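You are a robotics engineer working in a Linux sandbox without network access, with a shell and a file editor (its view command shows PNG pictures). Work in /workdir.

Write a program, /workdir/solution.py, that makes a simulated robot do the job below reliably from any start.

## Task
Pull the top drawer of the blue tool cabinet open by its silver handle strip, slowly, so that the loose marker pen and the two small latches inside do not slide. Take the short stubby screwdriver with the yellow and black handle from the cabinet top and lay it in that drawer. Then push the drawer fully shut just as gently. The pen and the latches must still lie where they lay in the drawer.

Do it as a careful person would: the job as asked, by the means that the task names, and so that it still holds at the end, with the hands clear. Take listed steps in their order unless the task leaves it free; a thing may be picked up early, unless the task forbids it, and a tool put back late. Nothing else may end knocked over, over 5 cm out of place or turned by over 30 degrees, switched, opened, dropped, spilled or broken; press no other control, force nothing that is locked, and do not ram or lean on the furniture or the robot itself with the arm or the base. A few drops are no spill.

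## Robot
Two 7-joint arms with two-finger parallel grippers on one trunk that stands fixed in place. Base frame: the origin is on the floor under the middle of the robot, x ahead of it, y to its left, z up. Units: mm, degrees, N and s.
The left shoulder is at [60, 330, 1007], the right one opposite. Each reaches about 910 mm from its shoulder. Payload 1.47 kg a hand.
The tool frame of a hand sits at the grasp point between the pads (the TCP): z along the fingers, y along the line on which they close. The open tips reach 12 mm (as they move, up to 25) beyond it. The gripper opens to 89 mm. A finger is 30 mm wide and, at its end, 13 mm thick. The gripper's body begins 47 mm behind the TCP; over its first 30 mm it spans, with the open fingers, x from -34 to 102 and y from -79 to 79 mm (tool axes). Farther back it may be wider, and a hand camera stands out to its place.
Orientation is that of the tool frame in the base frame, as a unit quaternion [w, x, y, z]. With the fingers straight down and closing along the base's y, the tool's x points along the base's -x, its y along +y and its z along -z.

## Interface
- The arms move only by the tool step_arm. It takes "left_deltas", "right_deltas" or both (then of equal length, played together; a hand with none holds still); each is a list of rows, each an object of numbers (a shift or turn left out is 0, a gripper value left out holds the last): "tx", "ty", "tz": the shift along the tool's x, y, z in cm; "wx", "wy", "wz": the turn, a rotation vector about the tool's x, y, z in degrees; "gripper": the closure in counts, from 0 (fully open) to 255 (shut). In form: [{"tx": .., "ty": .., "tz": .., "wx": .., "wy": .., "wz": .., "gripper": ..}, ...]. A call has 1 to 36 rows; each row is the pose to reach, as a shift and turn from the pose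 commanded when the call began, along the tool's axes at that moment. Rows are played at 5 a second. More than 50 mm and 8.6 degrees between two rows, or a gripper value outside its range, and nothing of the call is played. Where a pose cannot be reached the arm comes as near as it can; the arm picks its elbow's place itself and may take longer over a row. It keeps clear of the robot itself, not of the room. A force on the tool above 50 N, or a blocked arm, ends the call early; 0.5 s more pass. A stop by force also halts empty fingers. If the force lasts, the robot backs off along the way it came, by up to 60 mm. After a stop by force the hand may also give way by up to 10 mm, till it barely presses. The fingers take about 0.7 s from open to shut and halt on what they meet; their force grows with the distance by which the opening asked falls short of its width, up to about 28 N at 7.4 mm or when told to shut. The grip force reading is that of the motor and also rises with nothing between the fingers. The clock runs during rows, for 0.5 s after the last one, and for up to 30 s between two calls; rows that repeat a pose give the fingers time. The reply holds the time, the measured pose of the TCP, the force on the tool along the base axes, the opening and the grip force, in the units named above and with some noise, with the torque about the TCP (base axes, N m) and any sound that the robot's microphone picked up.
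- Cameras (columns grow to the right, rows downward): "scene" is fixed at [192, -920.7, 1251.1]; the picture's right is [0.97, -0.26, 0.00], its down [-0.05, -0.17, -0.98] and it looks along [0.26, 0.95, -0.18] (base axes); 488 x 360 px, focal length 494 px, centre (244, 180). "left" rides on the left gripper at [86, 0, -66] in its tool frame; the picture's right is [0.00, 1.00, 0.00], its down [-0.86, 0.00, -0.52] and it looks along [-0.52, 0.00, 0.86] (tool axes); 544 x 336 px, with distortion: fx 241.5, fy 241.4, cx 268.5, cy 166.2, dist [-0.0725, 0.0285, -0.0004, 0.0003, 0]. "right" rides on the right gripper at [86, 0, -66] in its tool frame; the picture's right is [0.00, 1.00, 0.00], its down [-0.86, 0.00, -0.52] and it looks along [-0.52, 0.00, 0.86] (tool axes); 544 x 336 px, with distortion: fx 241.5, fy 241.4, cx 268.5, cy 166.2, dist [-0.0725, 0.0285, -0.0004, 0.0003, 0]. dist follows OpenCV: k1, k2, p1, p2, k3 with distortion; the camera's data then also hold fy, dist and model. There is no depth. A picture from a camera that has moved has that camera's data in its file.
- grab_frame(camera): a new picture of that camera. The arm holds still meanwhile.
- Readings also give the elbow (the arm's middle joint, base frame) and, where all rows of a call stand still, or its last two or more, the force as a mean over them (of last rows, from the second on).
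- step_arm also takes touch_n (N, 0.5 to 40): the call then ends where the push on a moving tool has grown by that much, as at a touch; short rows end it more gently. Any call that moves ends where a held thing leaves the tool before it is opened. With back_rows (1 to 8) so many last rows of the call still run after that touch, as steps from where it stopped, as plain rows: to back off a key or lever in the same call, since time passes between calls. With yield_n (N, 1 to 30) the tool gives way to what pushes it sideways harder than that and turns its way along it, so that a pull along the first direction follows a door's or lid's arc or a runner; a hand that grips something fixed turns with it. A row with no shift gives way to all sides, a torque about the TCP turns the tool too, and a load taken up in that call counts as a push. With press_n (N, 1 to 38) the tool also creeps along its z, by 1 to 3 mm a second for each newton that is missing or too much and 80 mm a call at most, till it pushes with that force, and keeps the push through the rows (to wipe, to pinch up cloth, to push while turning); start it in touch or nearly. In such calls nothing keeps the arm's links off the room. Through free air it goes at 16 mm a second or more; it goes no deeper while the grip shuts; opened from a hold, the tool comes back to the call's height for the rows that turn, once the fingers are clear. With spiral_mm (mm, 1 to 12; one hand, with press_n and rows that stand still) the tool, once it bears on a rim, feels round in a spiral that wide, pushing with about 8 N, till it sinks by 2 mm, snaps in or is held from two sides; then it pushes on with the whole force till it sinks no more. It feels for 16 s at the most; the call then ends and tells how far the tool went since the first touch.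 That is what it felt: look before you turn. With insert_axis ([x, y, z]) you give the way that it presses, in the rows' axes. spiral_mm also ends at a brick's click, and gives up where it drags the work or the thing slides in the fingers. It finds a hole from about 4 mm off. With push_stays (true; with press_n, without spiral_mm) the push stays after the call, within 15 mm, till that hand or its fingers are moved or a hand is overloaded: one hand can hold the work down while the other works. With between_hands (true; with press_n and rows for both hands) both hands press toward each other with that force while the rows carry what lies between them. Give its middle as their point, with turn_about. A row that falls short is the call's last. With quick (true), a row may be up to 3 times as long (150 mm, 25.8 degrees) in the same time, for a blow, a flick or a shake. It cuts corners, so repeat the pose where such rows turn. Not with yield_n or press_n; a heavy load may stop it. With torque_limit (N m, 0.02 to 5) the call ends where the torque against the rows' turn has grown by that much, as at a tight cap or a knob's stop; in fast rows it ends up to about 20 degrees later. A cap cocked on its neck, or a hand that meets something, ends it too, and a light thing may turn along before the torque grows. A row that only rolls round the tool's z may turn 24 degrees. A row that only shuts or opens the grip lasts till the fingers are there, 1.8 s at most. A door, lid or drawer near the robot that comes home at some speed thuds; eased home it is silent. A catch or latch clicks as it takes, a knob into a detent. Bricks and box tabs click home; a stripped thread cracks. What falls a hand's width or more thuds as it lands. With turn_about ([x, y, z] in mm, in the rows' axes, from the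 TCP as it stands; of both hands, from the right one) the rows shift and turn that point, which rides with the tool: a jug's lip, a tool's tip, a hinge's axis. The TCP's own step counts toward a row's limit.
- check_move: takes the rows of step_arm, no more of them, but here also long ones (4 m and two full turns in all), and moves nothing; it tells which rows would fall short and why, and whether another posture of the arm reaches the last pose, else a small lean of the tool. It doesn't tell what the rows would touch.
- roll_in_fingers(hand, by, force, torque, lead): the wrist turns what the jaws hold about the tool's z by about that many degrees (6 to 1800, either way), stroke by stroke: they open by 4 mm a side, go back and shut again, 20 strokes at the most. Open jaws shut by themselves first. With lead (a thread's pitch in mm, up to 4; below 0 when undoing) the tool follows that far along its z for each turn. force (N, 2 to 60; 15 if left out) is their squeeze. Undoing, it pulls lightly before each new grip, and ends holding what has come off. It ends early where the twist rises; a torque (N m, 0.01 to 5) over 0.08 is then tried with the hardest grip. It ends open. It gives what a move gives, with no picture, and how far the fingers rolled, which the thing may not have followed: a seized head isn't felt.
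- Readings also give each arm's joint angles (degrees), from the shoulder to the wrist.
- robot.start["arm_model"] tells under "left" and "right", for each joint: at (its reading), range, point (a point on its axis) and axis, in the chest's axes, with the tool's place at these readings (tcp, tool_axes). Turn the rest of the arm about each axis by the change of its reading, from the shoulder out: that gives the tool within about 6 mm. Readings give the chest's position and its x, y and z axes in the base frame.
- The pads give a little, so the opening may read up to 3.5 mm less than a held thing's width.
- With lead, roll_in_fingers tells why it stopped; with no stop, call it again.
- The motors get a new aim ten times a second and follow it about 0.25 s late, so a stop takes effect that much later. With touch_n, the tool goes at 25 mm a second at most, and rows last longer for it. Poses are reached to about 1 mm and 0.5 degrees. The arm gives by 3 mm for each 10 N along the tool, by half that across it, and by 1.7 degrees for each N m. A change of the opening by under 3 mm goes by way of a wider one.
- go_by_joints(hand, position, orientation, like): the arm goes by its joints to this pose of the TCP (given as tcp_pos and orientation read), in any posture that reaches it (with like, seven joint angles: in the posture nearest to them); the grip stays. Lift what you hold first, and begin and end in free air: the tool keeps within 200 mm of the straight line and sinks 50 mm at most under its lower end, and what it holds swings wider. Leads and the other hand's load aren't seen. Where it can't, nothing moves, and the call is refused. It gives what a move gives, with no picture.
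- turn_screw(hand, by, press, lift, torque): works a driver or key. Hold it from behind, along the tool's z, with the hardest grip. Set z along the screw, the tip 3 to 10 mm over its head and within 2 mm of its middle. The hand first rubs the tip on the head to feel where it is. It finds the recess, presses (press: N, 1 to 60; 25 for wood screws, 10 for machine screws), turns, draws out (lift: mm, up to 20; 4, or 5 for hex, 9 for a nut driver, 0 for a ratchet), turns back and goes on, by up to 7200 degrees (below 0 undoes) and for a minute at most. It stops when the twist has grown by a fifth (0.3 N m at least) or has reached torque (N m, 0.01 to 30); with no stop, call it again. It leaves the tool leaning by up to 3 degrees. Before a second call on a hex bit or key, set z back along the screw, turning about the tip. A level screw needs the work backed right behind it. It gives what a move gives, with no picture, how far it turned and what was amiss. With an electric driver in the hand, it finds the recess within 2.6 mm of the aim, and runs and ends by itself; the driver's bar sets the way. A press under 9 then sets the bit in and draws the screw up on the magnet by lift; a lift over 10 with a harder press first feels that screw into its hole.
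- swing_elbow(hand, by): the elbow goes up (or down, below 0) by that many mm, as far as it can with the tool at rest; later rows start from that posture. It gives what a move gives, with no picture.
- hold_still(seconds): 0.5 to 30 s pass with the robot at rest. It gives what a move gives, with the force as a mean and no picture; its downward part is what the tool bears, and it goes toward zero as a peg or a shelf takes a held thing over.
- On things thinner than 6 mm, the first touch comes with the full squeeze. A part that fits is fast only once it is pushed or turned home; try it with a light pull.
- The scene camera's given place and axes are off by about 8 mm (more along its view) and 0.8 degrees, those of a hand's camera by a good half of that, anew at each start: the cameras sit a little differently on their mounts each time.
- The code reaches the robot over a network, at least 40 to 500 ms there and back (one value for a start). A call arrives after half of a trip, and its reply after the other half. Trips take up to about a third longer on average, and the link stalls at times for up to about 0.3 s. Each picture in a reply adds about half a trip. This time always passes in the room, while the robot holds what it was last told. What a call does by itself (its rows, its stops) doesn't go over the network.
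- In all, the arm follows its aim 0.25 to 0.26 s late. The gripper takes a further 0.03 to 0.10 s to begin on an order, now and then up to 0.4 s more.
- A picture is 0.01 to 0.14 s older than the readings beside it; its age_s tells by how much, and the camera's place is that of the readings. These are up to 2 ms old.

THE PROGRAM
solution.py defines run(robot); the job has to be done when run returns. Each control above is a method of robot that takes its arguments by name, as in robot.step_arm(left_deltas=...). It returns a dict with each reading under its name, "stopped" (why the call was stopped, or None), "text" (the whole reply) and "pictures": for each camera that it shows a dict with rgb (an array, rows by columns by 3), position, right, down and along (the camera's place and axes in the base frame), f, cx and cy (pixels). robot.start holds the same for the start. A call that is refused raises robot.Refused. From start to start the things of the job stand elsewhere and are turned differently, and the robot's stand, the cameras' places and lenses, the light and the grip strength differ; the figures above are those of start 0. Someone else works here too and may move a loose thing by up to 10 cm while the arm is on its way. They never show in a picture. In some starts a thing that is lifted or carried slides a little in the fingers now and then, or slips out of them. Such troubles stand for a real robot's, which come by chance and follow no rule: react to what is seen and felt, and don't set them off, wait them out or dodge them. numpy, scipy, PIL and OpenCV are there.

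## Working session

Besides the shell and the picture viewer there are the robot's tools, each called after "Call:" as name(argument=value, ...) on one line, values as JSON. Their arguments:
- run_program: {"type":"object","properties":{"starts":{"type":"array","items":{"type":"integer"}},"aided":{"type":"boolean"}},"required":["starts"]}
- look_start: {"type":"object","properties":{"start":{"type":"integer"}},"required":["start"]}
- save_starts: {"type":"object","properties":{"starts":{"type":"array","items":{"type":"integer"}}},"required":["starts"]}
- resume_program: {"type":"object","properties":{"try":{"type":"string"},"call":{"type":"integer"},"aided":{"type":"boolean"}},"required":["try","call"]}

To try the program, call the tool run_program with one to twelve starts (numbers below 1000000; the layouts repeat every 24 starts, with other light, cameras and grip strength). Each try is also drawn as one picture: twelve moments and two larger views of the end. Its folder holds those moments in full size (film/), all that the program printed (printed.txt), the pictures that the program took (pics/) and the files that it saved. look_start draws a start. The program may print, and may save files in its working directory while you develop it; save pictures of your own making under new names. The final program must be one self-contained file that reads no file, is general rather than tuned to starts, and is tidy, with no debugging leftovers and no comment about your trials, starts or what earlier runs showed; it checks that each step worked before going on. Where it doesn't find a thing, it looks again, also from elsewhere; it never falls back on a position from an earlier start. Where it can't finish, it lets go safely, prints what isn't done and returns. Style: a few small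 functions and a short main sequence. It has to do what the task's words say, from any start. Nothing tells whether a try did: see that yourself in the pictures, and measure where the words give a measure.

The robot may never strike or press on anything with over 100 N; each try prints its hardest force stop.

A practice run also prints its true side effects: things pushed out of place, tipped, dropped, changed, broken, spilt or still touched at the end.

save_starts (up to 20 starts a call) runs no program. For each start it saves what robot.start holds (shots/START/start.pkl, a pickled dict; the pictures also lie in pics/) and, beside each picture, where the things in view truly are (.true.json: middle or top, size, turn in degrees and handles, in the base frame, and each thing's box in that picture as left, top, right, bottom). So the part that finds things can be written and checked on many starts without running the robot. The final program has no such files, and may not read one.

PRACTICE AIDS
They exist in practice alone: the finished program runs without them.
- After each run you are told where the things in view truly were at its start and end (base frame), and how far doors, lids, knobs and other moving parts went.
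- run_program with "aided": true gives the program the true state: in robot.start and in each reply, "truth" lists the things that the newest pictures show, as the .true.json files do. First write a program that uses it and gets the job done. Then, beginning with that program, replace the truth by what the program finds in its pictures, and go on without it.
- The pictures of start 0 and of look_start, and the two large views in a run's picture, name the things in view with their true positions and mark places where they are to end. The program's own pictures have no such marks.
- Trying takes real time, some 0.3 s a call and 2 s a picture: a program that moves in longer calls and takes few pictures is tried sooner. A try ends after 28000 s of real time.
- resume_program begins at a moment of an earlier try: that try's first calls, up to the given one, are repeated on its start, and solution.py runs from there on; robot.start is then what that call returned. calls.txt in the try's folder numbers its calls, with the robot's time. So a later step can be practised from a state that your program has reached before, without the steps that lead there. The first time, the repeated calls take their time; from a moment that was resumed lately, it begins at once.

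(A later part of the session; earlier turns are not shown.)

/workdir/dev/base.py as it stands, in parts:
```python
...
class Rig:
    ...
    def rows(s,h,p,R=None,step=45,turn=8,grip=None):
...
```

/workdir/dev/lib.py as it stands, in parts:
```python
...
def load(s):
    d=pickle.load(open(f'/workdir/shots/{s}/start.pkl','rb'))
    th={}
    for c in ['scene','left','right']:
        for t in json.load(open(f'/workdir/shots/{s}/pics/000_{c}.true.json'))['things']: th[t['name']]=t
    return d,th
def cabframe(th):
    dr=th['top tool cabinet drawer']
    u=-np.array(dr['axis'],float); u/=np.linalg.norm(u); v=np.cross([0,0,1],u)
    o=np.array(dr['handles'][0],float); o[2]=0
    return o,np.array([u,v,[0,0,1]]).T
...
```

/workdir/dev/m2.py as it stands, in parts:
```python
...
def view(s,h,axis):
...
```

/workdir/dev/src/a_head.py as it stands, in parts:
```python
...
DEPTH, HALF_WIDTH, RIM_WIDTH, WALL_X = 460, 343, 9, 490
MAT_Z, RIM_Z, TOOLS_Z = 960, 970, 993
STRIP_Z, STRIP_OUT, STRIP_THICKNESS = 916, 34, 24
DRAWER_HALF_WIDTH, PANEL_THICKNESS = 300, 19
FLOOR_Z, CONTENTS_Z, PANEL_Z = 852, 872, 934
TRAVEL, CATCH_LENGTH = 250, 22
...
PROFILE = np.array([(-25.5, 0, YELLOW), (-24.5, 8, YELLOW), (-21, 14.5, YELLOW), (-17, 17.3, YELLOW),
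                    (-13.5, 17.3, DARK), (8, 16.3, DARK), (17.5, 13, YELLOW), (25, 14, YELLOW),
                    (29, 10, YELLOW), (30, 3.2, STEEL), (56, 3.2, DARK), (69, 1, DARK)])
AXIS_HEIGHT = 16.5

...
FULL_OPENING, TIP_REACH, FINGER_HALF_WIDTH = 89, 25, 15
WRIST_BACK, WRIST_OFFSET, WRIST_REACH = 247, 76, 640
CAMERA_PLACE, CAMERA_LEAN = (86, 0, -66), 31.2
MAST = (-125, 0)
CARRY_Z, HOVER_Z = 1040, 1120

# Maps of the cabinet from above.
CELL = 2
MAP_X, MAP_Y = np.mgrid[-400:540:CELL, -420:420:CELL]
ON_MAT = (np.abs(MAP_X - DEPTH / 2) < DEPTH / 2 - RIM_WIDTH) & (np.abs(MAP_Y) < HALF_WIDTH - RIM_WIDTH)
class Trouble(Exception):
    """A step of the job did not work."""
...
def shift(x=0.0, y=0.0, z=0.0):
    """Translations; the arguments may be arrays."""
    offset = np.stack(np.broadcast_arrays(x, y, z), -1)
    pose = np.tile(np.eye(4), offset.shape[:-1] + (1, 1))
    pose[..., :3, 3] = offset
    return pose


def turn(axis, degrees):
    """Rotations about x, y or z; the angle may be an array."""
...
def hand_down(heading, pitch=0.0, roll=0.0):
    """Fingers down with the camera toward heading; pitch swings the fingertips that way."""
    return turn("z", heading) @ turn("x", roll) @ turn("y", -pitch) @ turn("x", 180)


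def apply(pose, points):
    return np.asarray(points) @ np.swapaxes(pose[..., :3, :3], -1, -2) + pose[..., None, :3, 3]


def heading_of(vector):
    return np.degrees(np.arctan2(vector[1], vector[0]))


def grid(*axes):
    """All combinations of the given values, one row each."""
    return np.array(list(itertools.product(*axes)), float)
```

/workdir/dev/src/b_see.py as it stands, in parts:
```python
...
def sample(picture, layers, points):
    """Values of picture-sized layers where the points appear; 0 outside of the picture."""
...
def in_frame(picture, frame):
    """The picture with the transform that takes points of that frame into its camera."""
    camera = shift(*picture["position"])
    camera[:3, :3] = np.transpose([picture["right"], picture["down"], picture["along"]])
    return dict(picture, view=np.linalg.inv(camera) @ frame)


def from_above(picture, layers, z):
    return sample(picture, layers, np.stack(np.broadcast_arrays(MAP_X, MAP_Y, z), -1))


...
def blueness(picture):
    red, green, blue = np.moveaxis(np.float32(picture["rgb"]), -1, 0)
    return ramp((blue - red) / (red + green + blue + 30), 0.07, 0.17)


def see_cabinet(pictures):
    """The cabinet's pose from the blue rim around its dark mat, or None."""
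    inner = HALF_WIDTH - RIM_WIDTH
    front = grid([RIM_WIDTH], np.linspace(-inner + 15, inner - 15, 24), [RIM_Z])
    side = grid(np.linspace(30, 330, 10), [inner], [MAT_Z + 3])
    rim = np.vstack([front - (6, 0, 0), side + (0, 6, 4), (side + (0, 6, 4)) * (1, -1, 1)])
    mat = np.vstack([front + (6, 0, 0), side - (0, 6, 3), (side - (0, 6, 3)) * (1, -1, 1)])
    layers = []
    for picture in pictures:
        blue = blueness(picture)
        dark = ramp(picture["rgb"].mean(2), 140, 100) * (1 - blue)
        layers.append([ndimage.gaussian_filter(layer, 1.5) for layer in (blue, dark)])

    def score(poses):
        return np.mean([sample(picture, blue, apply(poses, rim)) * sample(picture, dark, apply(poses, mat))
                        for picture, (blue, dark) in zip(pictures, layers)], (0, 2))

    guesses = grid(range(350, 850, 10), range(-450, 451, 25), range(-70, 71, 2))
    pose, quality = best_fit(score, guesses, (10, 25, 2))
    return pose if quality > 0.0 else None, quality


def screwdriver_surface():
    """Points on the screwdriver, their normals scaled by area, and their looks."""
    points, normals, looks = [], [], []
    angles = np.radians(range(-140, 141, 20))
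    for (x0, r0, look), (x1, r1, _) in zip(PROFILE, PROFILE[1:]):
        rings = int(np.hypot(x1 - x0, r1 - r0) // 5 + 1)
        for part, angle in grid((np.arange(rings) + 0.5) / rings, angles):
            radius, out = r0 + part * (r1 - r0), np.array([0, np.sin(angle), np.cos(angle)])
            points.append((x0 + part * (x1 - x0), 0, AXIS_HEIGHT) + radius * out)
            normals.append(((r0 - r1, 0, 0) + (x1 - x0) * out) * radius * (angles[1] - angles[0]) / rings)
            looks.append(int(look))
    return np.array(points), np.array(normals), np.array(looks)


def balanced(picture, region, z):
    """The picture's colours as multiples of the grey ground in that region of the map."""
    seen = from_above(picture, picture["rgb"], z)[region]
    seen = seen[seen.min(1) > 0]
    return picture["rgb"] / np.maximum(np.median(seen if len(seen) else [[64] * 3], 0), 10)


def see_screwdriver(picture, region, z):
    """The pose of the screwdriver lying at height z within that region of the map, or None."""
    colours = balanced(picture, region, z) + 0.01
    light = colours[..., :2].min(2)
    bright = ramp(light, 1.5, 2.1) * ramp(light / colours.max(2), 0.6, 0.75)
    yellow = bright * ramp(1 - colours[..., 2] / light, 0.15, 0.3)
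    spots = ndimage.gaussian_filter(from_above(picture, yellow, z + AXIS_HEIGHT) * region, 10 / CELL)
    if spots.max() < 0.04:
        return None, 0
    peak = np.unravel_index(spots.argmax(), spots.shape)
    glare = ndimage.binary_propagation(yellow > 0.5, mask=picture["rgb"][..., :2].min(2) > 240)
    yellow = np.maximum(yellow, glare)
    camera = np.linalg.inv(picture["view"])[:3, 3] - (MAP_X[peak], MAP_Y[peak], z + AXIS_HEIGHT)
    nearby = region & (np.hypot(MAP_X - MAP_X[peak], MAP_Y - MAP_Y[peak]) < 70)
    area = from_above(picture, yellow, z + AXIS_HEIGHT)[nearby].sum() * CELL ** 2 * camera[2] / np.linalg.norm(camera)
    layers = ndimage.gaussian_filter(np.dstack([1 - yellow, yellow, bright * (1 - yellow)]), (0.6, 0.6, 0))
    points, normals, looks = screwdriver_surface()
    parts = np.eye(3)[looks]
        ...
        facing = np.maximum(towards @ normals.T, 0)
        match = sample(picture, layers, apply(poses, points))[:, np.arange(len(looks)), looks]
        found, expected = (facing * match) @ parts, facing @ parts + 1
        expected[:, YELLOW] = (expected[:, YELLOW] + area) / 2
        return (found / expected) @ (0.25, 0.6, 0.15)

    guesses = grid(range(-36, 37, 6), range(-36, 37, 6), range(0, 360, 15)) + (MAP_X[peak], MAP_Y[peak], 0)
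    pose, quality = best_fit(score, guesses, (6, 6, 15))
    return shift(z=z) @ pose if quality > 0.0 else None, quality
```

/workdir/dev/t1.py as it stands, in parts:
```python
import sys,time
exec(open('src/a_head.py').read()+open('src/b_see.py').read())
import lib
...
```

```bash
cd /workdir/dev; python3 - <<'EOF'
s=open('src/b_see.py').read()
s=s.replace('''            points.append((x0 + part * (x1 - x0), 0, AXIS_HEIGHT) + radius * out)''','''            points.append((x0 + part * (x1 - x0), 0, 0) + radius * out)''')
s=s.replace('''    return np.array(points), np.array(normals), np.array(looks)''','''    lying = turn("y", AXIS_DIP)
    return apply(shift(z=AXIS_HEIGHT) @ lying, points), apply(lying, normals), np.array(looks)''')
s=s.replace('''    return pose if quality > 0.0 else None, quality''','''    return pose if quality > 0.25 else None''')
s=s.replace('''        return None, 0
''','''        return None
''')
s=s.replace('''    return shift(z=z) @ pose if quality > 0.0 else None, quality
''','''    return shift(z=z) @ pose if quality > 0.55 else None


def see_things(picture, region, z, darker):
    """Map of what stands out from the grey ground: coloured, bright, or darker than that share."""
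    colours = ndimage.gaussian_filter(from_above(picture, balanced(picture, region, z), z + 10), (1, 1, 0))
    grey = colours.mean(2)
    coarse = np.where(region, grey, 1)[::5, ::5]
    ground = cv2.resize(ndimage.median_filter(coarse, 11), grey.shape[::-1])
    coloured = np.ptp(colours, axis=2) > 0.4 * np.maximum(grey, ground)
    things = region & (coloured | (grey > 1.8 * ground) | (grey < darker * ground))
    return ndimage.binary_opening(things, iterations=1)


def see_tools(picture):
    """Map of what the fingers must miss on the cabinet top; a dark grip joins two red ends."""
    tools = np.uint8(see_things(picture, ON_MAT, MAT_Z, 0) | ~ON_MAT)
    red, green, _ = np.moveaxis(from_above(picture, balanced(picture, ON_MAT, MAT_Z), MAT_Z + AXIS_HEIGHT), -1, 0)
    _, _, stats, centres = cv2.connectedComponentsWithStats(np.uint8((red > 1.5 * green + 0.3) & ON_MAT))
    areas = stats[:, cv2.CC_STAT_AREA] * CELL ** 2
    for a, b in itertools.combinations(centres[(areas > 80) & (areas < 1600)], 2):
        if np.linalg.norm(a - b) * CELL < 115:
            cv2.line(tools, np.int32(a), np.int32(b), 1, 32 // CELL)
    return tools > 0


def drawer_floor(opening, border=0):
    """Map of the floor of the open drawer, as far as it is out of the cabinet."""
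    return ((MAP_X > PANEL_THICKNESS - opening + border) & (MAP_X < -border)
            & (np.abs(MAP_Y) < DRAWER_HALF_WIDTH - border))


def see_panel(picture, opening):
    """Whether the blue front panel of the drawer is seen that far out of the cabinet."""
    points = grid(np.arange(-8, 28, 3) - opening, range(-250, 251, 20), [PANEL_Z]).reshape(12, -1, 3)
    return sample(picture, blueness(picture), points).mean(1).max() > 0.4
''')
open('src/b_see.py','w').write(s)
s=open('src/a_head.py').read()
s=s.replace('AXIS_HEIGHT = 16.5','AXIS_HEIGHT, AXIS_DIP = 16.5, 4')
open('src/a_head.py','w').write(s)
EOF
cat > src/c_arm.py <<'EOF'
# ---------------------------------------------------------------- moving

class Arm:
    """One arm with its hand camera. Poses are in self.frame."""

    def __init__(self, robot, side):
        self.robot, self.side, self.reply = robot, side, robot.start
        self.model = {key: np.array(value) for key, value in robot.start["arm_model"][side].items()}
        self.chest = shift(*robot.start["chest position"])
        self.chest[:3, :3] = np.transpose(robot.start["chest axes"])
        self.left = 1 if side == "left" else -1
        self.frame = np.eye(4)

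    def read(self, name):
        return np.array(self.reply[f"{self.side}_{name}"])

    def from_base(self, point):
        return apply(np.linalg.inv(self.frame), [point])[0]

    @property
    def pose(self):
        pose = shift(*self.read("tcp_pos"))
        pose[:3, :3] = Rotation.from_quat(np.roll(self.read("orientation"), -1)).as_matrix()
        return np.linalg.inv(self.frame) @ pose

    @property
    def shoulder(self):
        return self.from_base(apply(self.chest, self.model["point"])[0])

    @property
    def rest(self):
        """Where the hand waits: high up, before its own shoulder and a little outward."""
        base = shift(*apply(self.chest, self.model["point"])[0]) @ shift(220, 90 * self.left, 260)
        return np.linalg.inv(self.frame) @ base @ hand_down(20 * self.left)

    def forward(self, joints):
        moved = np.linalg.inv(self.frame) @ self.chest
        turns = Rotation.from_rotvec(self.model["axis"] * (joints - self.model["at"])[:, None], degrees=True)
        for rotation, point in zip(turns.as_matrix(), self.model["point"]):
            step = shift(*(point - rotation @ point))
            step[:3, :3] = rotation
            moved = moved @ step
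        tool = shift(*self.model["tcp"])
        tool[:3, :3] = self.model["tool_axes"].T
        return moved @ tool

    def stretch(self, poses):
        """The distance from the shoulder to the wrist that these poses need."""
        to_shoulder = self.shoulder - poses[..., :3, 3] + WRIST_BACK * poses[..., :3, 2]
        along = (to_shoulder * poses[..., :3, 2]).sum(-1)
        return np.hypot(along, np.sqrt((to_shoulder ** 2).sum(-1) - along ** 2) - WRIST_OFFSET)

    def posture(self, pose, near=None):
        """Joint angles for the pose, near the given ones or else elbow up; None if there are none."""
        if near is None:
            bearing = heading_of((self.frame @ pose)[:3, 3] - apply(self.frame, [self.shoulder])[0])
            near = np.array([-self.left * bearing, 0, 0, 90, 0, 70, 0])

        def error(joints):
            off = np.linalg.inv(pose) @ self.forward(joints)
            twist = Rotation.from_matrix(off[:3, :3]).as_rotvec(degrees=True)
            return np.r_[off[:3, 3], 3 * twist, (joints - near) * (0.02, 0.01, 0.03, 0.01, 0.01, 0.01, 0.001)]

        found = least_squares(error, near, method="lm", xtol=1e-4, max_nfev=400)
        low, high = self.model["range"].T
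        fits = np.linalg.norm(found.fun[:6]) < 1 and np.all((found.x > low + 8) & (found.x < high - 8))
        return found.x if fits else None

    def follows(self, poses, near=None):
        """The posture at the first of the poses if the arm can go on through all of them, else None."""
        first = joints = self.posture(poses[0], near)
        for pose in poses[1:]:
            joints = None if joints is None else self.posture(pose, joints)
        return None if joints is None else first

    def play(self, rows, **options):
        self.reply = self.robot.step_arm(**{f"{self.side}_deltas": rows}, **options)
        return not self.reply["stopped"]

    def line(self, goal, speed=150, **options):
        """Move straight to the goal with a soft start and end. False if the move was stopped."""
        change = np.linalg.inv(self.pose) @ goal
        way, twist = change[:3, 3], Rotation.from_matrix(change[:3, :3]).as_rotvec(degrees=True)
        count = int(np.clip(max(5 * np.linalg.norm(way) / speed, np.linalg.norm(twist) / 5) + 1, 3, 34))
        shares = (1 - np.cos(np.pi * np.r_[1:count + 1, count, count] / count)) / 2
        keys = ("tx", "ty", "tz", "wx", "wy", "wz")
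        return self.play([dict(zip(keys, (np.r_[way / 10, twist] * s).tolist())) for s in shares], **options)

    def travel(self, goal, speed=150):
        """A straight move through free air, which has to arrive."""
        if not self.line(goal, speed) or np.linalg.norm((self.pose - goal)[:3, 3]) > 10:
            raise Trouble(f"the {self.side} hand did not get through: {self.reply['stopped']}")

    def swing(self, goal, joints=None):
        """Change posture by the joints, high above the cabinet."""
        self.rise()
        joints = self.posture(goal) if joints is None else joints
        base = self.frame @ goal
        self.reply = self.robot.go_by_joints(
            hand=self.side, position=base[:3, 3].tolist(), like=joints.tolist(),
            orientation=np.roll(Rotation.from_matrix(base[:3, :3]).as_quat(), 1).tolist())
        if self.reply["stopped"]:
            raise Trouble(f"the {self.side} arm was stopped: {self.reply['stopped']}")

    def rise(self):
        """Go up to hovering height; where the reach is short, backward along the fingers."""
        pose = self.pose
        if pose[2, 3] < HOVER_Z - 30:
            goal = shift(z=HOVER_Z - pose[2, 3]) @ pose
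            self.travel(goal if self.stretch(goal) < WRIST_REACH - 20 else hover(pose))

    def park(self):
        if np.linalg.norm((self.pose - self.rest)[:3, 3]) > 20:
            self.swing(self.rest)

    def set_opening(self, width, rows=1):
        """Open or shut the fingers to that width, gradually if over several rows."""
        widths = np.r_[np.linspace(self.read("gripper_width"), width, rows + 1)[1:], width, width]
        self.play([{"gripper": int(np.clip(255 * (1 - w / FULL_OPENING), 0, 255))} for w in widths])

    def holds(self, least, most):
        return least < self.read("gripper_width") < most

    def look(self):
        self.reply = self.robot.grab_frame(camera=self.side)
        return in_frame(self.reply["pictures"][self.side], self.frame)

    def look_at(self, point, distance, heading=None):
        """A picture of the point from as nearly above as the arm can; None if it is out of reach."""
        heading = heading_of(point - self.shoulder) if heading is None else heading
        for slant in range(0, 41, 8):
            camera = shift(*point) @ hand_down(heading, slant) @ shift(z=-distance)
            pose = camera @ turn("y", CAMERA_LEAN) @ shift(*np.negative(CAMERA_PLACE))
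            joints = self.posture(pose) if self.stretch(pose) < WRIST_REACH - 20 else None
            if joints is not None:
                self.swing(pose, joints)
                return self.look()
        return None


def hover(pose):
    """The pose drawn back along the fingers up to hovering height."""
    return pose @ shift(z=(HOVER_Z - pose[2, 3]) / pose[2, 2])


EOF
cat > src/d_plan.py <<'EOF'
# ---------------------------------------------------------------- planning

def tip_reach(opening):
    """How far the fingertips stand beyond the TCP at that opening."""
    return TIP_REACH - 13 * (opening / FULL_OPENING) ** 2.8


def hand_points(opening):
    """Points that outline the hand, in its tool frame."""
    inner = opening / 2
    boxes = [((-15, 15), (inner, inner + 13), (-8, tip_reach(opening))),    # fingertip
             ((-15, 15), (inner, inner + 20), (-45, -15)),                  # finger
             ((-13, 13), (25, 79), (-95, -45)),                             # linkage
             ((-34, 34), (0, 55), (-155, -47)),                             # body
             ((-56, -34), (0, 22), (-122, -82)),                            # plug
             ((72, 110), (0, 16), (-102, -60)),                             # camera
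             ((-45, 45), (0, 45), (-290, -160))]                            # wrist
    half = np.vstack([grid(np.linspace(*x, 3), y, np.linspace(*z, 3)) for x, y, z in boxes])
    return np.vstack([half, half * (1, -1, 1)])


def distance_map(taken):
    """Distance to the marked cells, negative inside of them."""
    if not taken.any():
        return np.full(taken.shape, 1000.0)
    return CELL * (ndimage.distance_transform_edt(~taken) - ndimage.distance_transform_edt(taken))


def cells_of(points):
    return (np.clip(np.rint((points[..., 0] - MAP_X[0, 0]) / CELL).astype(int), 0, MAP_X.shape[0] - 1),
            np.clip(np.rint((points[..., 1] - MAP_Y[0, 0]) / CELL).astype(int), 0, MAP_X.shape[1] - 1))


def clearance(points, obstacles):
    """The least gap between each set of points and the obstacles, given as (distance map, top)."""
    cells = cells_of(points)
    return np.min([np.maximum(distance[cells], points[..., 2] - top).min(-1) for distance, top in obstacles], 0)


def outline(screwdriver):
    """Map of the ground that the screwdriver covers."""
    local = apply(np.linalg.inv(screwdriver), np.stack([MAP_X, MAP_Y, 0 * MAP_X], -1))
    return np.abs(local[..., 1]) < np.interp(local[..., 0], PROFILE[:, 0], PROFILE[:, 1], left=0, right=0)


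def plan_pull(arms):
    """An arm, its level pose at the front of the strip, and its posture above that pose.

    The drawer comes out close to the robot, so the wrist needs the most room that there is between
    the mast and the shoulders; the hand may slant sideways for it, with its camera trailing.
    """
    options = []
    for arm, other in (arms, arms[::-1]):
        for y, slant in grid(range(-200, 201, 25), range(-45, 46, 15)):
            roll = 90 if (slant or -arm.left) > 0 else -90
            pose = shift(-STRIP_OUT, y, STRIP_Z) @ hand_down(slant, 90) @ turn("z", -roll)
            wrists = apply(shift(np.linspace(-TRAVEL - 50, 0, 7)) @ pose, [(0, 0, -WRIST_BACK)])[:, 0]
            gaps = [np.linalg.norm((wrists - point)[:, :2], axis=1) - least for point, least in
                    ((arm.from_base((*MAST, 0)), 110), (arm.shoulder, 260), (other.shoulder, 240))]
            room = min(np.min(gaps), WRIST_REACH - 200 - gaps[1].max() - 100, 60)
            options.append((0.5 * abs(slant) + 0.03 * abs(y) - room, arm, pose, roll))
    for _, arm, pose, roll in sorted(options, key=lambda option: option[0])[:40]:
        path = [shift(x, 0, z) @ pose for x, z in ((-100, HOVER_Z - STRIP_Z), (-100, 0), (0, 0), (-150, 0),
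                                                   (-TRAVEL - 50, 0), (-TRAVEL - 50, HOVER_Z - STRIP_Z))]
        near = np.array([50, 10, 0, 130, -130, 70, -arm.left * roll])
        if arm.follows(path, near) is not None:
            return arm, pose, near
    raise Trouble("neither hand can follow the drawer's strip")


def plan_grips(arms, screwdriver, obstacles):
    """Ways to grip the handle, best first, as (arm, pose, opening).

    The hand is upright and square to the handle unless reach or the neighbours ask for more.
    """
    flip, skew, pitch, roll, aside, along = grid(
        (0, 180), range(-30, 31, 10), range(-10, 61, 10), (-16, -8, 0, 8, 16), (-4, 0, 4), (-5, 0, 5)).T
    turned = hand_down(flip + skew, pitch, roll)
    awkward = 0.15 * np.abs(pitch) + 0.02 * skew ** 2 + 0.08 * roll ** 2 + 0.5 * np.abs(aside) + 0.5 * np.abs(along)
    options = []
    for opening in (50, 58, 68):
        lowest = np.minimum(*[apply(turned, hand_points(w))[..., 2].min(1) for w in (opening, 34)])
        back = -13 * turned[:, :3, 2]
        poses = screwdriver @ shift(back[:, 0] + along, back[:, 1] + aside, 2 - lowest) @ turned
        gap = np.min([clearance(apply(poses @ shift(z=-way), hand_points(opening)), obstacles)
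                      for way in (0, 25, 50)], 0)
        for arm in arms:
            stretch = arm.stretch(shift(z=CARRY_Z - poses[:, 2, 3]) @ poses)
            cost = awkward + 3 * np.maximum(9 - gap, 0) + 0.05 * opening + 0.01 * stretch
            options += [(cost[i], arm, poses[i], opening) for i in np.flatnonzero(stretch < WRIST_REACH)]
    return [option[1:] for option in sorted(options, key=lambda option: option[0])]


def plan_places(arm, grip, screwdriver, contents, opening):
    """Poses of the hand that lay the screwdriver on free floor of the drawer, best first."""
    x, y, yaw = grid(np.arange(50 - opening, -30, 12), range(-240, 241, 16), range(-150, 151, 15)).T
    spots = shift(x, y, FLOOR_Z) @ turn("z", yaw + heading_of(screwdriver[:3, 0]))
    held = np.linalg.inv(screwdriver) @ grip
    poses = spots @ held
    points = np.vstack([apply(held, hand_points(RELEASE_OPENING)), screwdriver_surface()[0][::11]])
    furniture = [(distance_map(~drawer_floor(opening)), PANEL_Z), (distance_map(MAP_X > 0), TOOLS_Z)]
    walls = np.concatenate([clearance(apply(part, points), furniture) for part in np.array_split(spots, 20)])
    distance = distance_map(contents)
    low = points[points[:, 2] < CONTENTS_Z - FLOOR_Z + 15]
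    free = distance[cells_of(apply(spots, low))].min(1)
    flown_over = np.minimum.accumulate(distance[::-1])[::-1][cells_of(spots[:, :3, 3])]
    inward = -arm.left * (arm.frame @ poses)[:, 1, 3]
    stretch = arm.stretch(poses)
    cost = (0.03 * np.abs(yaw) + 0.02 * np.abs(y - screwdriver[1, 3]) + 0.1 * np.maximum(inward - 50, 0)
            - 1.5 * np.minimum(walls, 30) - np.minimum(free, 45) - 0.3 * np.minimum(free, 100)
            - 0.2 * np.minimum(flown_over, 90))
    usable = np.flatnonzero((walls > 12) & (free > 12) & (inward < 170) & (stretch > 250) & (stretch < 600))
    return poses[usable[np.argsort(cost[usable])]]


def carry_path(grip, place):
    """Up, over the cabinet top to its front edge, and only then out over the drawer."""
    above = shift(z=CARRY_Z - place[2, 3]) @ place
    return [shift(z=CARRY_Z - grip[2, 3]) @ grip, shift(70 - above[0, 3]) @ above, above]


def plan_transfer(arms, screwdriver, tools, contents, opening):
    """An arm, its posture above the grip, the grip, the fingers' opening and the place in the drawer."""
    obstacles = [(distance_map(tools | outline(screwdriver)), TOOLS_Z), (distance_map(MAP_X > WALL_X), 3000)]
    tried = set()
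    for arm, grip, width in plan_grips(arms, screwdriver, obstacles):
        kind = (arm.side, *np.round(2 * grip[:3, :3].ravel()))
        if kind in tried or len(tried) > 20:
            continue
        tried.add(kind)
        if arm.follows([hover(grip), grip]) is None:
            continue
        places = plan_places(arm, grip, screwdriver, contents, opening)
        for place in places[:1500:100]:
            joints = arm.follows([hover(grip), grip, *carry_path(grip, place), place])
            if joints is not None:
                return arm, joints, grip, width, place
    raise Trouble("there is no way to take the screwdriver to a free place in the drawer")


EOF
cat > src/e_job.py <<'EOF'
# ---------------------------------------------------------------- the job

def set_frame(arms, frame):
    for arm in arms:
        arm.frame = frame


def find_cabinet(robot, arms):
    """Make the cabinet's frame that of the arms, looking from other places if it is not in view."""
    frame = see_cabinet([in_frame(robot.start["pictures"][arm.side], np.eye(4)) for arm in arms])
    for heading in (0, 30, -30):
        if frame is None:
            for arm in arms:
                arm.swing(shift(330, 200 * arm.left, 1280) @ hand_down(heading, 50))
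            frame = see_cabinet([arm.look() for arm in arms])
    if frame is None:
        raise Trouble("the cabinet was not found")
    set_frame(arms, frame)


def grip_strip(arm, pose, near):
    """Feel for the front of the strip near the pose and pinch it; returns where its front is."""
    lead = np.abs(pose[0, :3]) @ (FINGER_HALF_WIDTH, 0, TIP_REACH)
    before = shift(-lead - 22) @ pose
    above = shift(-15, 0, HOVER_Z - STRIP_Z) @ before
    arm.swing(above, arm.posture(above, near))
    arm.set_opening(0)
    arm.travel(shift(-15) @ before)
    arm.travel(before)
    if arm.line(shift(45) @ before, 8, touch_n=2.5):
        raise Trouble("the drawer's strip was not felt where it was expected")
    front = arm.pose[0, 3] + lead
    touched = shift(front - pose[0, 3] - lead) @ pose
    arm.travel(shift(-8) @ touched, 30)
    arm.set_opening(52)
    if not arm.line(shift(STRIP_OUT - 9) @ touched, 20, touch_n=8):
        raise Trouble("the fingers did not get around the strip")
    arm.set_opening(STRIP_THICKNESS + 4)
    arm.set_opening(0, rows=6)
    if not arm.holds(STRIP_THICKNESS - 5, STRIP_THICKNESS + 5):
        raise Trouble("the strip is not between the fingers")
    return front


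def slide_drawer(arm, goal, speed):
    """Slide the held drawer till the hand is at that x, giving way to the runners."""
    start = arm.pose[0, 3]
    for x in np.linspace(start, goal, int(abs(goal - start) / (6.5 * speed)) + 2)[1:]:
        arrived = arm.line(shift(x - arm.pose[0, 3]) @ arm.pose, speed, yield_n=5)
        if not arrived or not arm.holds(STRIP_THICKNESS - 5, STRIP_THICKNESS + 5):
            raise Trouble(f"the drawer did not slide: {arm.reply['stopped'] or 'the strip left the fingers'}")


def leave_strip(arm):
    arm.set_opening(STRIP_THICKNESS + 4, rows=3)
    arm.set_opening(52)
    arm.travel(shift(-45) @ arm.pose, 40)
    arm.rise()
    arm.set_opening(FULL_OPENING)


def open_drawer(arms, arm, pose, near):
    """Pull the drawer out; the touch and the runners correct the frame. Returns how far it is open."""
    front = grip_strip(arm, pose, near)
    set_frame(arms, arm.frame @ shift(front + STRIP_OUT))
    start = arm.pose
    slide_drawer(arm, start[0, 3] - CATCH_LENGTH, CREEP)
    slide_drawer(arm, start[0, 3] - TRAVEL, GLIDE)
    way = (start - arm.pose)[:3, 3]
    leave_strip(arm)
    set_frame(arms, arm.frame @ shift(y=start[1, 3]) @ turn("z", heading_of(way)) @ shift(y=-start[1, 3]))
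    return np.linalg.norm(way[:2])


def shut_drawer(arm, pose, near, opening):
    """Hold the drawer back against its catch, and ease it in till it bears on its stop."""
    front = grip_strip(arm, shift(-opening) @ pose, near)
    home = arm.pose[0, 3] - front - STRIP_OUT
    slide_drawer(arm, home - CATCH_LENGTH, GLIDE)
    slide_drawer(arm, home - 2, CREEP)
    for _ in range(10):
        arm.line(shift(1.5) @ arm.pose, CREEP)
        if -arm.read("ft_force") @ arm.frame[:3, 0] > 10:
            break
    else:
        raise Trouble("the drawer's stop was not felt")
    left_open = home - arm.pose[0, 3]
    arm.line(shift(-2) @ arm.pose, CREEP)
    leave_strip(arm)
    if left_open > 3:
        raise Trouble(f"the drawer stopped {left_open:.0f} mm short of shut")


def alone(arms, arm):
    """That arm, with the other one out of its way."""
    for other in arms:
        if other is not arm:
            other.park()
    return arm


def look_in_drawer(arm, opening):
    """The screwdriver's pose if it lies in the drawer, and the map of the drawer's contents."""
    for y in (0, 60, -60):
        picture = arm.look_at(np.array([-opening / 2 - 10, y, FLOOR_Z]), 380, heading=0)
        if picture is not None and see_panel(picture, opening):
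            in_view = drawer_floor(opening) | ((np.abs(MAP_X - 20) < 25) & (np.abs(MAP_Y) < DRAWER_HALF_WIDTH))
            return (see_screwdriver(picture, in_view, FLOOR_Z),
                    see_things(picture, drawer_floor(opening, 8), FLOOR_Z, 0.7))
    raise Trouble("the drawer is not seen open")


def look_on_top(arms, arm, expected):
    """The screwdriver's pose on the cabinet top, from a close look, and the map of the tools."""
    for y in (None, 0, 180, -180):
        if y is not None:
            arm = alone(arms, nearest(arms, (150, y, MAT_Z)) if y else arm)
            picture = arm.look_at(np.array([170, y, MAT_Z]), 400, heading=0)
            expected = picture and see_screwdriver(picture, ON_MAT, MAT_Z)
        if expected is not None:
            arm = alone(arms, nearest(arms, expected[:3, 3]))
            picture = arm.look_at(expected[:3, 3], 270)
            found = picture and see_screwdriver(picture, ON_MAT, MAT_Z)
            if found is not None:
                return found, see_tools(picture) & ~ndimage.binary_dilation(outline(found), iterations=3)
    return None, None


def nearest(arms, point):
    return min(arms, key=lambda arm: np.linalg.norm(arm.shoulder - point))


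def still_there(arm, screwdriver):
    seen = see_screwdriver(arm.look(), ON_MAT, MAT_Z)
    if seen is None:
        return False
    off = np.linalg.inv(screwdriver) @ seen
    return np.linalg.norm(off[:2, 3]) < 14 and abs(heading_of(off[:3, 0])) < 20


def pick(arm, joints, grip, width, screwdriver):
    """Grip the handle. False, with the hand drawn back, if it has moved or was missed."""
    arm.swing(hover(grip), joints)
    arm.travel(grip @ shift(z=-60))
    if still_there(arm, screwdriver):
        arm.set_opening(width)
        arm.line(grip, 20, touch_n=4)
        if arm.pose[2, 3] < grip[2, 3] + 6 and still_there(arm, screwdriver):
            arm.set_opening(0, rows=8)
            if arm.holds(*HANDLE_WIDTHS):
                return True
            arm.set_opening(width)
        arm.travel(grip @ shift(z=-60), 60)
    arm.set_opening(FULL_OPENING)
    return False


def lay(arm, grip, place):
    """Carry the screwdriver to its place and let go once the floor bears it. False if it slipped out."""
    steps = [(pose, 70) for pose in carry_path(grip, place)] + [(shift(z=35) @ place, 60)]
    for pose, speed in steps:
        arrived = arm.line(pose, speed)
        if not arm.holds(*HANDLE_WIDTHS):
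            arm.rise()
            arm.set_opening(FULL_OPENING)
            return False
        if not arrived:
            raise Trouble(f"the carry was stopped: {arm.reply['stopped']}")
    set_down(arm, place[2, 3] - 8)
    return True


def set_down(arm, lowest):
    """Lower the hand till something bears its load, let go and rise."""
    arm.line(shift(z=lowest - arm.pose[2, 3]) @ arm.pose, 10, touch_n=2.5)
    arm.set_opening(arm.read("gripper_width") + 6, rows=4)
    arm.set_opening(RELEASE_OPENING, rows=2)
    arm.travel(shift(z=40) @ arm.pose, 40)
    arm.rise()
    arm.set_opening(FULL_OPENING)


def stow_screwdriver(arms, arm, opening):
    """Move the screwdriver into the open drawer, going on till it is seen to lie there."""
    for _ in range(5):
        stowed, contents = look_in_drawer(arm, opening)
        if stowed is not None:
            return
        screwdriver = None
        for _ in range(4):
            screwdriver, tools = look_on_top(arms, arm, screwdriver)
            if screwdriver is None:
                raise Trouble("the screwdriver was not found")
            arm, joints, grip, width, place = plan_transfer(arms, screwdriver, tools, contents, opening)
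            if pick(alone(arms, arm), joints, grip, width, screwdriver):
                lay(arm, grip, place)
                break
    raise Trouble("the screwdriver could not be moved")


def run(robot):
    arms = [Arm(robot, "left"), Arm(robot, "right")]
    try:
        find_cabinet(robot, arms)
        puller, pose, near = plan_pull(arms)
        opening = open_drawer(arms, alone(arms, puller), pose, near)
        stow_screwdriver(arms, puller, opening)
        shut_drawer(alone(arms, puller), pose, near, opening)
        puller.park()
        print("Done")
    except (Trouble, robot.Refused) as trouble:
        print("Not done:", trouble)
EOF
python3 - <<'EOF'
s=open('src/a_head.py').read()
s=s.replace("CARRY_Z, HOVER_Z = 1040, 1120\n","CARRY_Z, HOVER_Z = 1040, 1120\nCREEP, GLIDE = 3.5, 12                  # mean speeds of the drawer in its catch and beyond it, mm/s\nHANDLE_WIDTHS, RELEASE_OPENING = (22, 48), 54\n")
open('src/a_head.py','w').write(s)
EOF
cat > t2.py <<'EOF'
import sys,time
exec(''.join(open(f'src/{n}.py').read() for n in('a_head','b_see','c_arm','d_plan','e_job')))
import lib
np.set_printoptions(precision=0,suppress=True,linewidth=190)
class R: pass
for s in map(int,sys.argv[1:]):
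    d,th=lib.load(s); o,Rm=lib.cabframe(th); C=np.eye(4); C[:3,:3]=Rm; C[:3,3]=o+33*Rm[:,0]
    r=R(); r.start=d; arms=[Arm(r,'left'),Arm(r,'right')]; set_frame(arms,C)
    t=time.time(); arm,pose,near=plan_pull(arms)
    print(s,'pull',arm.side,pose[:3,3],'slant',round(heading_of(pose[:3,2])),'x',pose[:3,0].round(1)*10,arm.posture(pose,near),arm.posture(shift(-300)@pose,near),round(time.time()-t,1))
    sd=th['stubby screwdriver']; S=np.linalg.inv(C)@shift(*sd['centre'][:2],960)@turn('z',sd['yaw'])@shift(-22)
    t=time.time(); arm,j,g,w,pl=plan_transfer(arms,S,~ON_MAT,ON_MAT&False,250)
    L=np.linalg.inv(S)@g
    print('    grip',arm.side,j,'w',w,'off',L[:3,3],'tilt',round(np.degrees(np.arccos(-L[2,2]))),'skew',round((heading_of(L[:3,1])-90+90)%180-90),'roll',round(np.degrees(np.arcsin(L[2,1]))),'stretch',round(arm.stretch(g)),'place',pl[:3,3],round(heading_of(pl[:3,0])),round(time.time()-t,1))
EOF
python3 t2.py $(seq 0 23)
```

```text
0 pull left [-34.  75. 916.] slant -45 x [-7. -7.  0.] [  41.    9.   -4.  152. -142.   74.   79.] [ 77.  21.  11. 135. -94.  92.  65.] 1.1
    grip left [  6.  13.  -1.  80.  17.  75. -56.] w 58 off [-4.  0. 30.] tilt 20 skew 0 roll 0 stretch 532 place [-115.    4.  882.] -103 3.5
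1 pull right [-34. -25. 916.] slant -45 x [-7. -7.  0.] [  56.   27.    2.  123.  -79.   97. -119.] [  85.   21.   15.  133.  -39.  114. -102.] 0.4
    grip right [ -4.  16.   0.  72.   0.  92. -54.] w 58 off [ 0.  0. 26.] tilt 0 skew 0 roll 0 stretch 520 place [-128. -208.  878.] 50 2.6
2 pull right [ -34. -100.  916.] slant -45 x [-7. -7.  0.] [  50.   29.    0.  121.  -85.   93. -120.] [  80.   17.   13.  140.  -46.  110. -104.] 0.3
    grip right [-12.  37.   0.  42.  20. 101. -87.] w 58 off [-4.  0. 30.] tilt 20 skew 0 roll 0 stretch 581 place [-117. -180.  882.] 79 3.2
3 pull right [ -34. -100.  916.] slant -45 x [-7. -7.  0.] [  50.   29.    0.  121.  -85.   93. -120.] [  80.   17.   13.  140.  -46.  110. -104.] 0.4
    grip left [29. 34.  0. 51.  3. 75. -9.] w 58 off [ 4.  0. 30.] tilt 20 skew 0 roll 0 stretch 619 place [-120.    3.  882.] -38 3.4
4 pull left [-34. 150. 916.] slant 45 x [-7.  7.  0.] [  50.   29.    0.  121.  -85.   93. -120.] [  80.   17.   13.  140.  -46.  110. -104.] 0.4
    grip left [ 23.  32.  -0.  47.   0. 101.  44.] w 58 off [ 5.  0. 26.] tilt 0 skew -10 roll 0 stretch 570 place [-137.  100.  878.] 36 2.7
5 pull left [-34.   0. 916.] slant 15 x [-3. 10.  0.] [  49.   27.   -0.  124. -113.   77. -117.] [  81.   15.   13.  144.  -73.  100. -109.] 0.3
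    grip left [ -2.  22.  -2.  83.  64.  64. -93.] w 68 off [-16.  -6.  27.] tilt 60 skew 10 roll 0 stretch 630 place [-118.  -47.  879.] -94 3.0
6 pull right [-34. -75. 916.] slant -45 x [-7. -7.  0.] [  56.   27.    2.  123.  -79.   97. -119.] [  85.   21.   15.  133.  -39.  114. -102.] 0.4
    grip left [ 17.  27.  -0.  64.  26.  72. -59.] w 58 off [ 7.  0. 30.] tilt 30 skew 0 roll 0 stretch 597 place [-106.   38.  882.] -71 2.9
7 pull right [-34. -75. 916.] slant -45 x [-7. -7.  0.] [  56.   27.    2.  123.  -79.   97. -119.] [  85.   21.   15.  133.  -39.  114. -102.] 0.3
    grip left [  24.   30.    0.   51.   -0.   99. -127.] w 58 off [ 0.  0. 26.] tilt 0 skew 0 roll 0 stretch 563 place [-92. 144. 878.] -151 2.3
8 pull right [-34. -75. 916.] slant -45 x [-7. -7.  0.] [  56.   27.    2.  123.  -79.   97. -119.] [  85.   21.   15.  133.  -39.  114. -102.] 0.4
    grip left [  5.  32.  -0.  60.  38.  75. -74.] w 58 off [-8.  0. 30.] tilt 40 skew 0 roll 0 stretch 612 place [-106.   88.  882.] -73 2.7
9 pull right [ -34. -125.  916.] slant -45 x [-7. -7.  0.] [  56.   27.    2.  123.  -79.   97. -119.] [  85.   21.   15.  133.  -39.  114. -102.] 0.3
    grip left [ 25.  45.  -0.  25.   0. 110.  36.] w 58 off [ 0.  0. 26.] tilt 0 skew 0 roll 0 stretch 586 place [-140.   64.  878.] 26 2.8
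10 pull right [-34. -75. 916.] slant -45 x [-7. -7.  0.] [  56.   27.    2.  123.  -79.   97. -119.] [  85.   21.   15.  133.  -39.  114. -102.] 0.4
    grip right [ 31.  12.   1.  83. -12.  69.  38.] w 58 off [ 4. -0. 30.] tilt 20 skew 0 roll 0 stretch 534 place [-108.    2.  882.] -34 2.9
11 pull right [-34. -75. 916.] slant -45 x [-7. -7.  0.] [  56.   27.    2.  123.  -79.   97. -119.] [  85.   21.   15.  133.  -39.  114. -102.] 0.2
    grip right [ 21.  18.  -0.  68.   0.  94. 115.] w 50 off [ 0.  0. 26.] tilt 0 skew 0 roll 0 stretch 530 place [-116.  -80.  878.] -94 2.3
12 pull left [-34.  75. 916.] slant 45 x [-7.  7.  0.] [  56.   27.    2.  123.  -79.   97. -119.] [  85.   21.   15.  133.  -39.  114. -102.] 0.5
    grip right [ 12.  18.  -0.  88.  45.  40. -63.] w 58 off [10. -2. 29.] tilt 50 skew -10 roll 0 stretch 625 place [-106.  -58.  881.] 78 2.8
13 pull left [-34. 150. 916.] slant 45 x [-7.  7.  0.] [  50.   29.    0.  121.  -85.   93. -120.] [  80.   17.   13.  140.  -46.  110. -104.] 0.3
    grip left [ 28.  14.   1.  80. -14.  71.  44.] w 58 off [ 4.  0. 30.] tilt 20 skew 0 roll 0 stretch 541 place [-119.   93.  882.] 42 3.1
14 pull right [-34. -25. 916.] slant -45 x [-7. -7.  0.] [  56.   27.    2.  123.  -79.   97. -119.] [  85.   21.   15.  133.  -39.  114. -102.] 0.3
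    grip right [ 14.  20.  -1.  70.  19.  82. -67.] w 58 off [ 4.  0. 30.] tilt 20 skew 0 roll 0 stretch 551 place [-117.   28.  882.] 78 3.0
15 pull left [-34. 150. 916.] slant 45 x [-7.  7.  0.] [  50.   29.    0.  121.  -85.   93. -120.] [  80.   17.   13.  140.  -46.  110. -104.] 0.2
    grip left [22.  6.  0. 91. -2. 63.  6.] w 58 off [-4. -0. 30.] tilt 20 skew 0 roll 0 stretch 516 place [-108.   98.  882.] -32 2.3
16 pull right [-34. -75. 916.] slant -45 x [-7. -7.  0.] [  56.   27.    2.  123.  -79.   97. -119.] [  85.   21.   15.  133.  -39.  114. -102.] 0.3
    grip right [24. 21.  0. 64. -0. 95. -3.] w 58 off [ 0.  0. 26.] tilt 0 skew 0 roll 0 stretch 539 place [-140.  -48.  878.] 27 2.2
17 pull right [-34. -75. 916.] slant -45 x [-7. -7.  0.] [  56.   27.    2.  123.  -79.   97. -119.] [  85.   21.   15.  133.  -39.  114. -102.] 0.4
    grip right [ 12.  33.   0.  46.  -0. 101. -65.] w 58 off [ 0.  0. 26.] tilt 0 skew 0 roll 0 stretch 571 place [-116. -160.  878.] 77 2.1
18 pull left [-34. 150. 916.] slant 45 x [-7.  7.  0.] [  50.   29.    0.  121.  -85.   93. -120.] [  80.   17.   13.  140.  -46.  110. -104.] 0.4
    grip right [ 41.  36.  -0.  56. -50.  80.  85.] w 58 off [-10.  -0.  29.] tilt 50 skew 0 roll 0 stretch 620 place [ -96. -119.  881.] -69 2.1
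19 pull right [-34. -75. 916.] slant -45 x [-7. -7.  0.] [  56.   27.    2.  123.  -79.   97. -119.] [  85.   21.   15.  133.  -39.  114. -102.] 0.3
    grip right [ 36.  25.   1.  62. -20.  89.  78.] w 58 off [-4.  0. 30.] tilt 20 skew 0 roll 0 stretch 560 place [-107.  -13.  882.] -42 2.2
20 pull right [ -34. -125.  916.] slant -45 x [-7. -7.  0.] [  56.   27.    2.  123.  -79.   97. -119.] [  85.   21.   15.  133.  -39.  114. -102.] 0.2
    grip left [ 10.  48.   7.  23.  16. 107. -83.] w 58 off [-4. -0. 30.] tilt 20 skew 0 roll 0 stretch 593 place [-115.   68.  882.] -102 2.2
21 pull right [-34. -75. 916.] slant -45 x [-7. -7.  0.] [  56.   27.    2.  123.  -79.   97. -119.] [  85.   21.   15.  133.  -39.  114. -102.] 0.3
    grip right [32. 26.  0. 60. -1. 84.  6.] w 58 off [ 2. -0. 28.] tilt 10 skew 0 roll 0 stretch 574 place [-130.   63.  880.] 26 2.3
22 pull right [ -34. -125.  916.] slant -45 x [-7. -7.  0.] [  56.   27.    2.  123.  -79.   97. -119.] [  85.   21.   15.  133.  -39.  114. -102.] 0.3
    grip right [ 18.  38.   0.  42.  19.  93. -68.] w 58 off [ 4.  0. 30.] tilt 20 skew 0 roll 0 stretch 599 place [-116.   -4.  882.] 89 2.8
23 pull right [-34. -75. 916.] slant -45 x [-7. -7.  0.] [  56.   27.    2.  123.  -79.   97. -119.] [  85.   21.   15.  133.  -39.  114. -102.] 0.2
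    grip right [  1.  35.  -0.  58.  50.  82. -87.] w 58 off [-10.   0.  29.] tilt 50 skew 0 roll 0 stretch 609 place [-105.   70.  881.] 83 1.6
```

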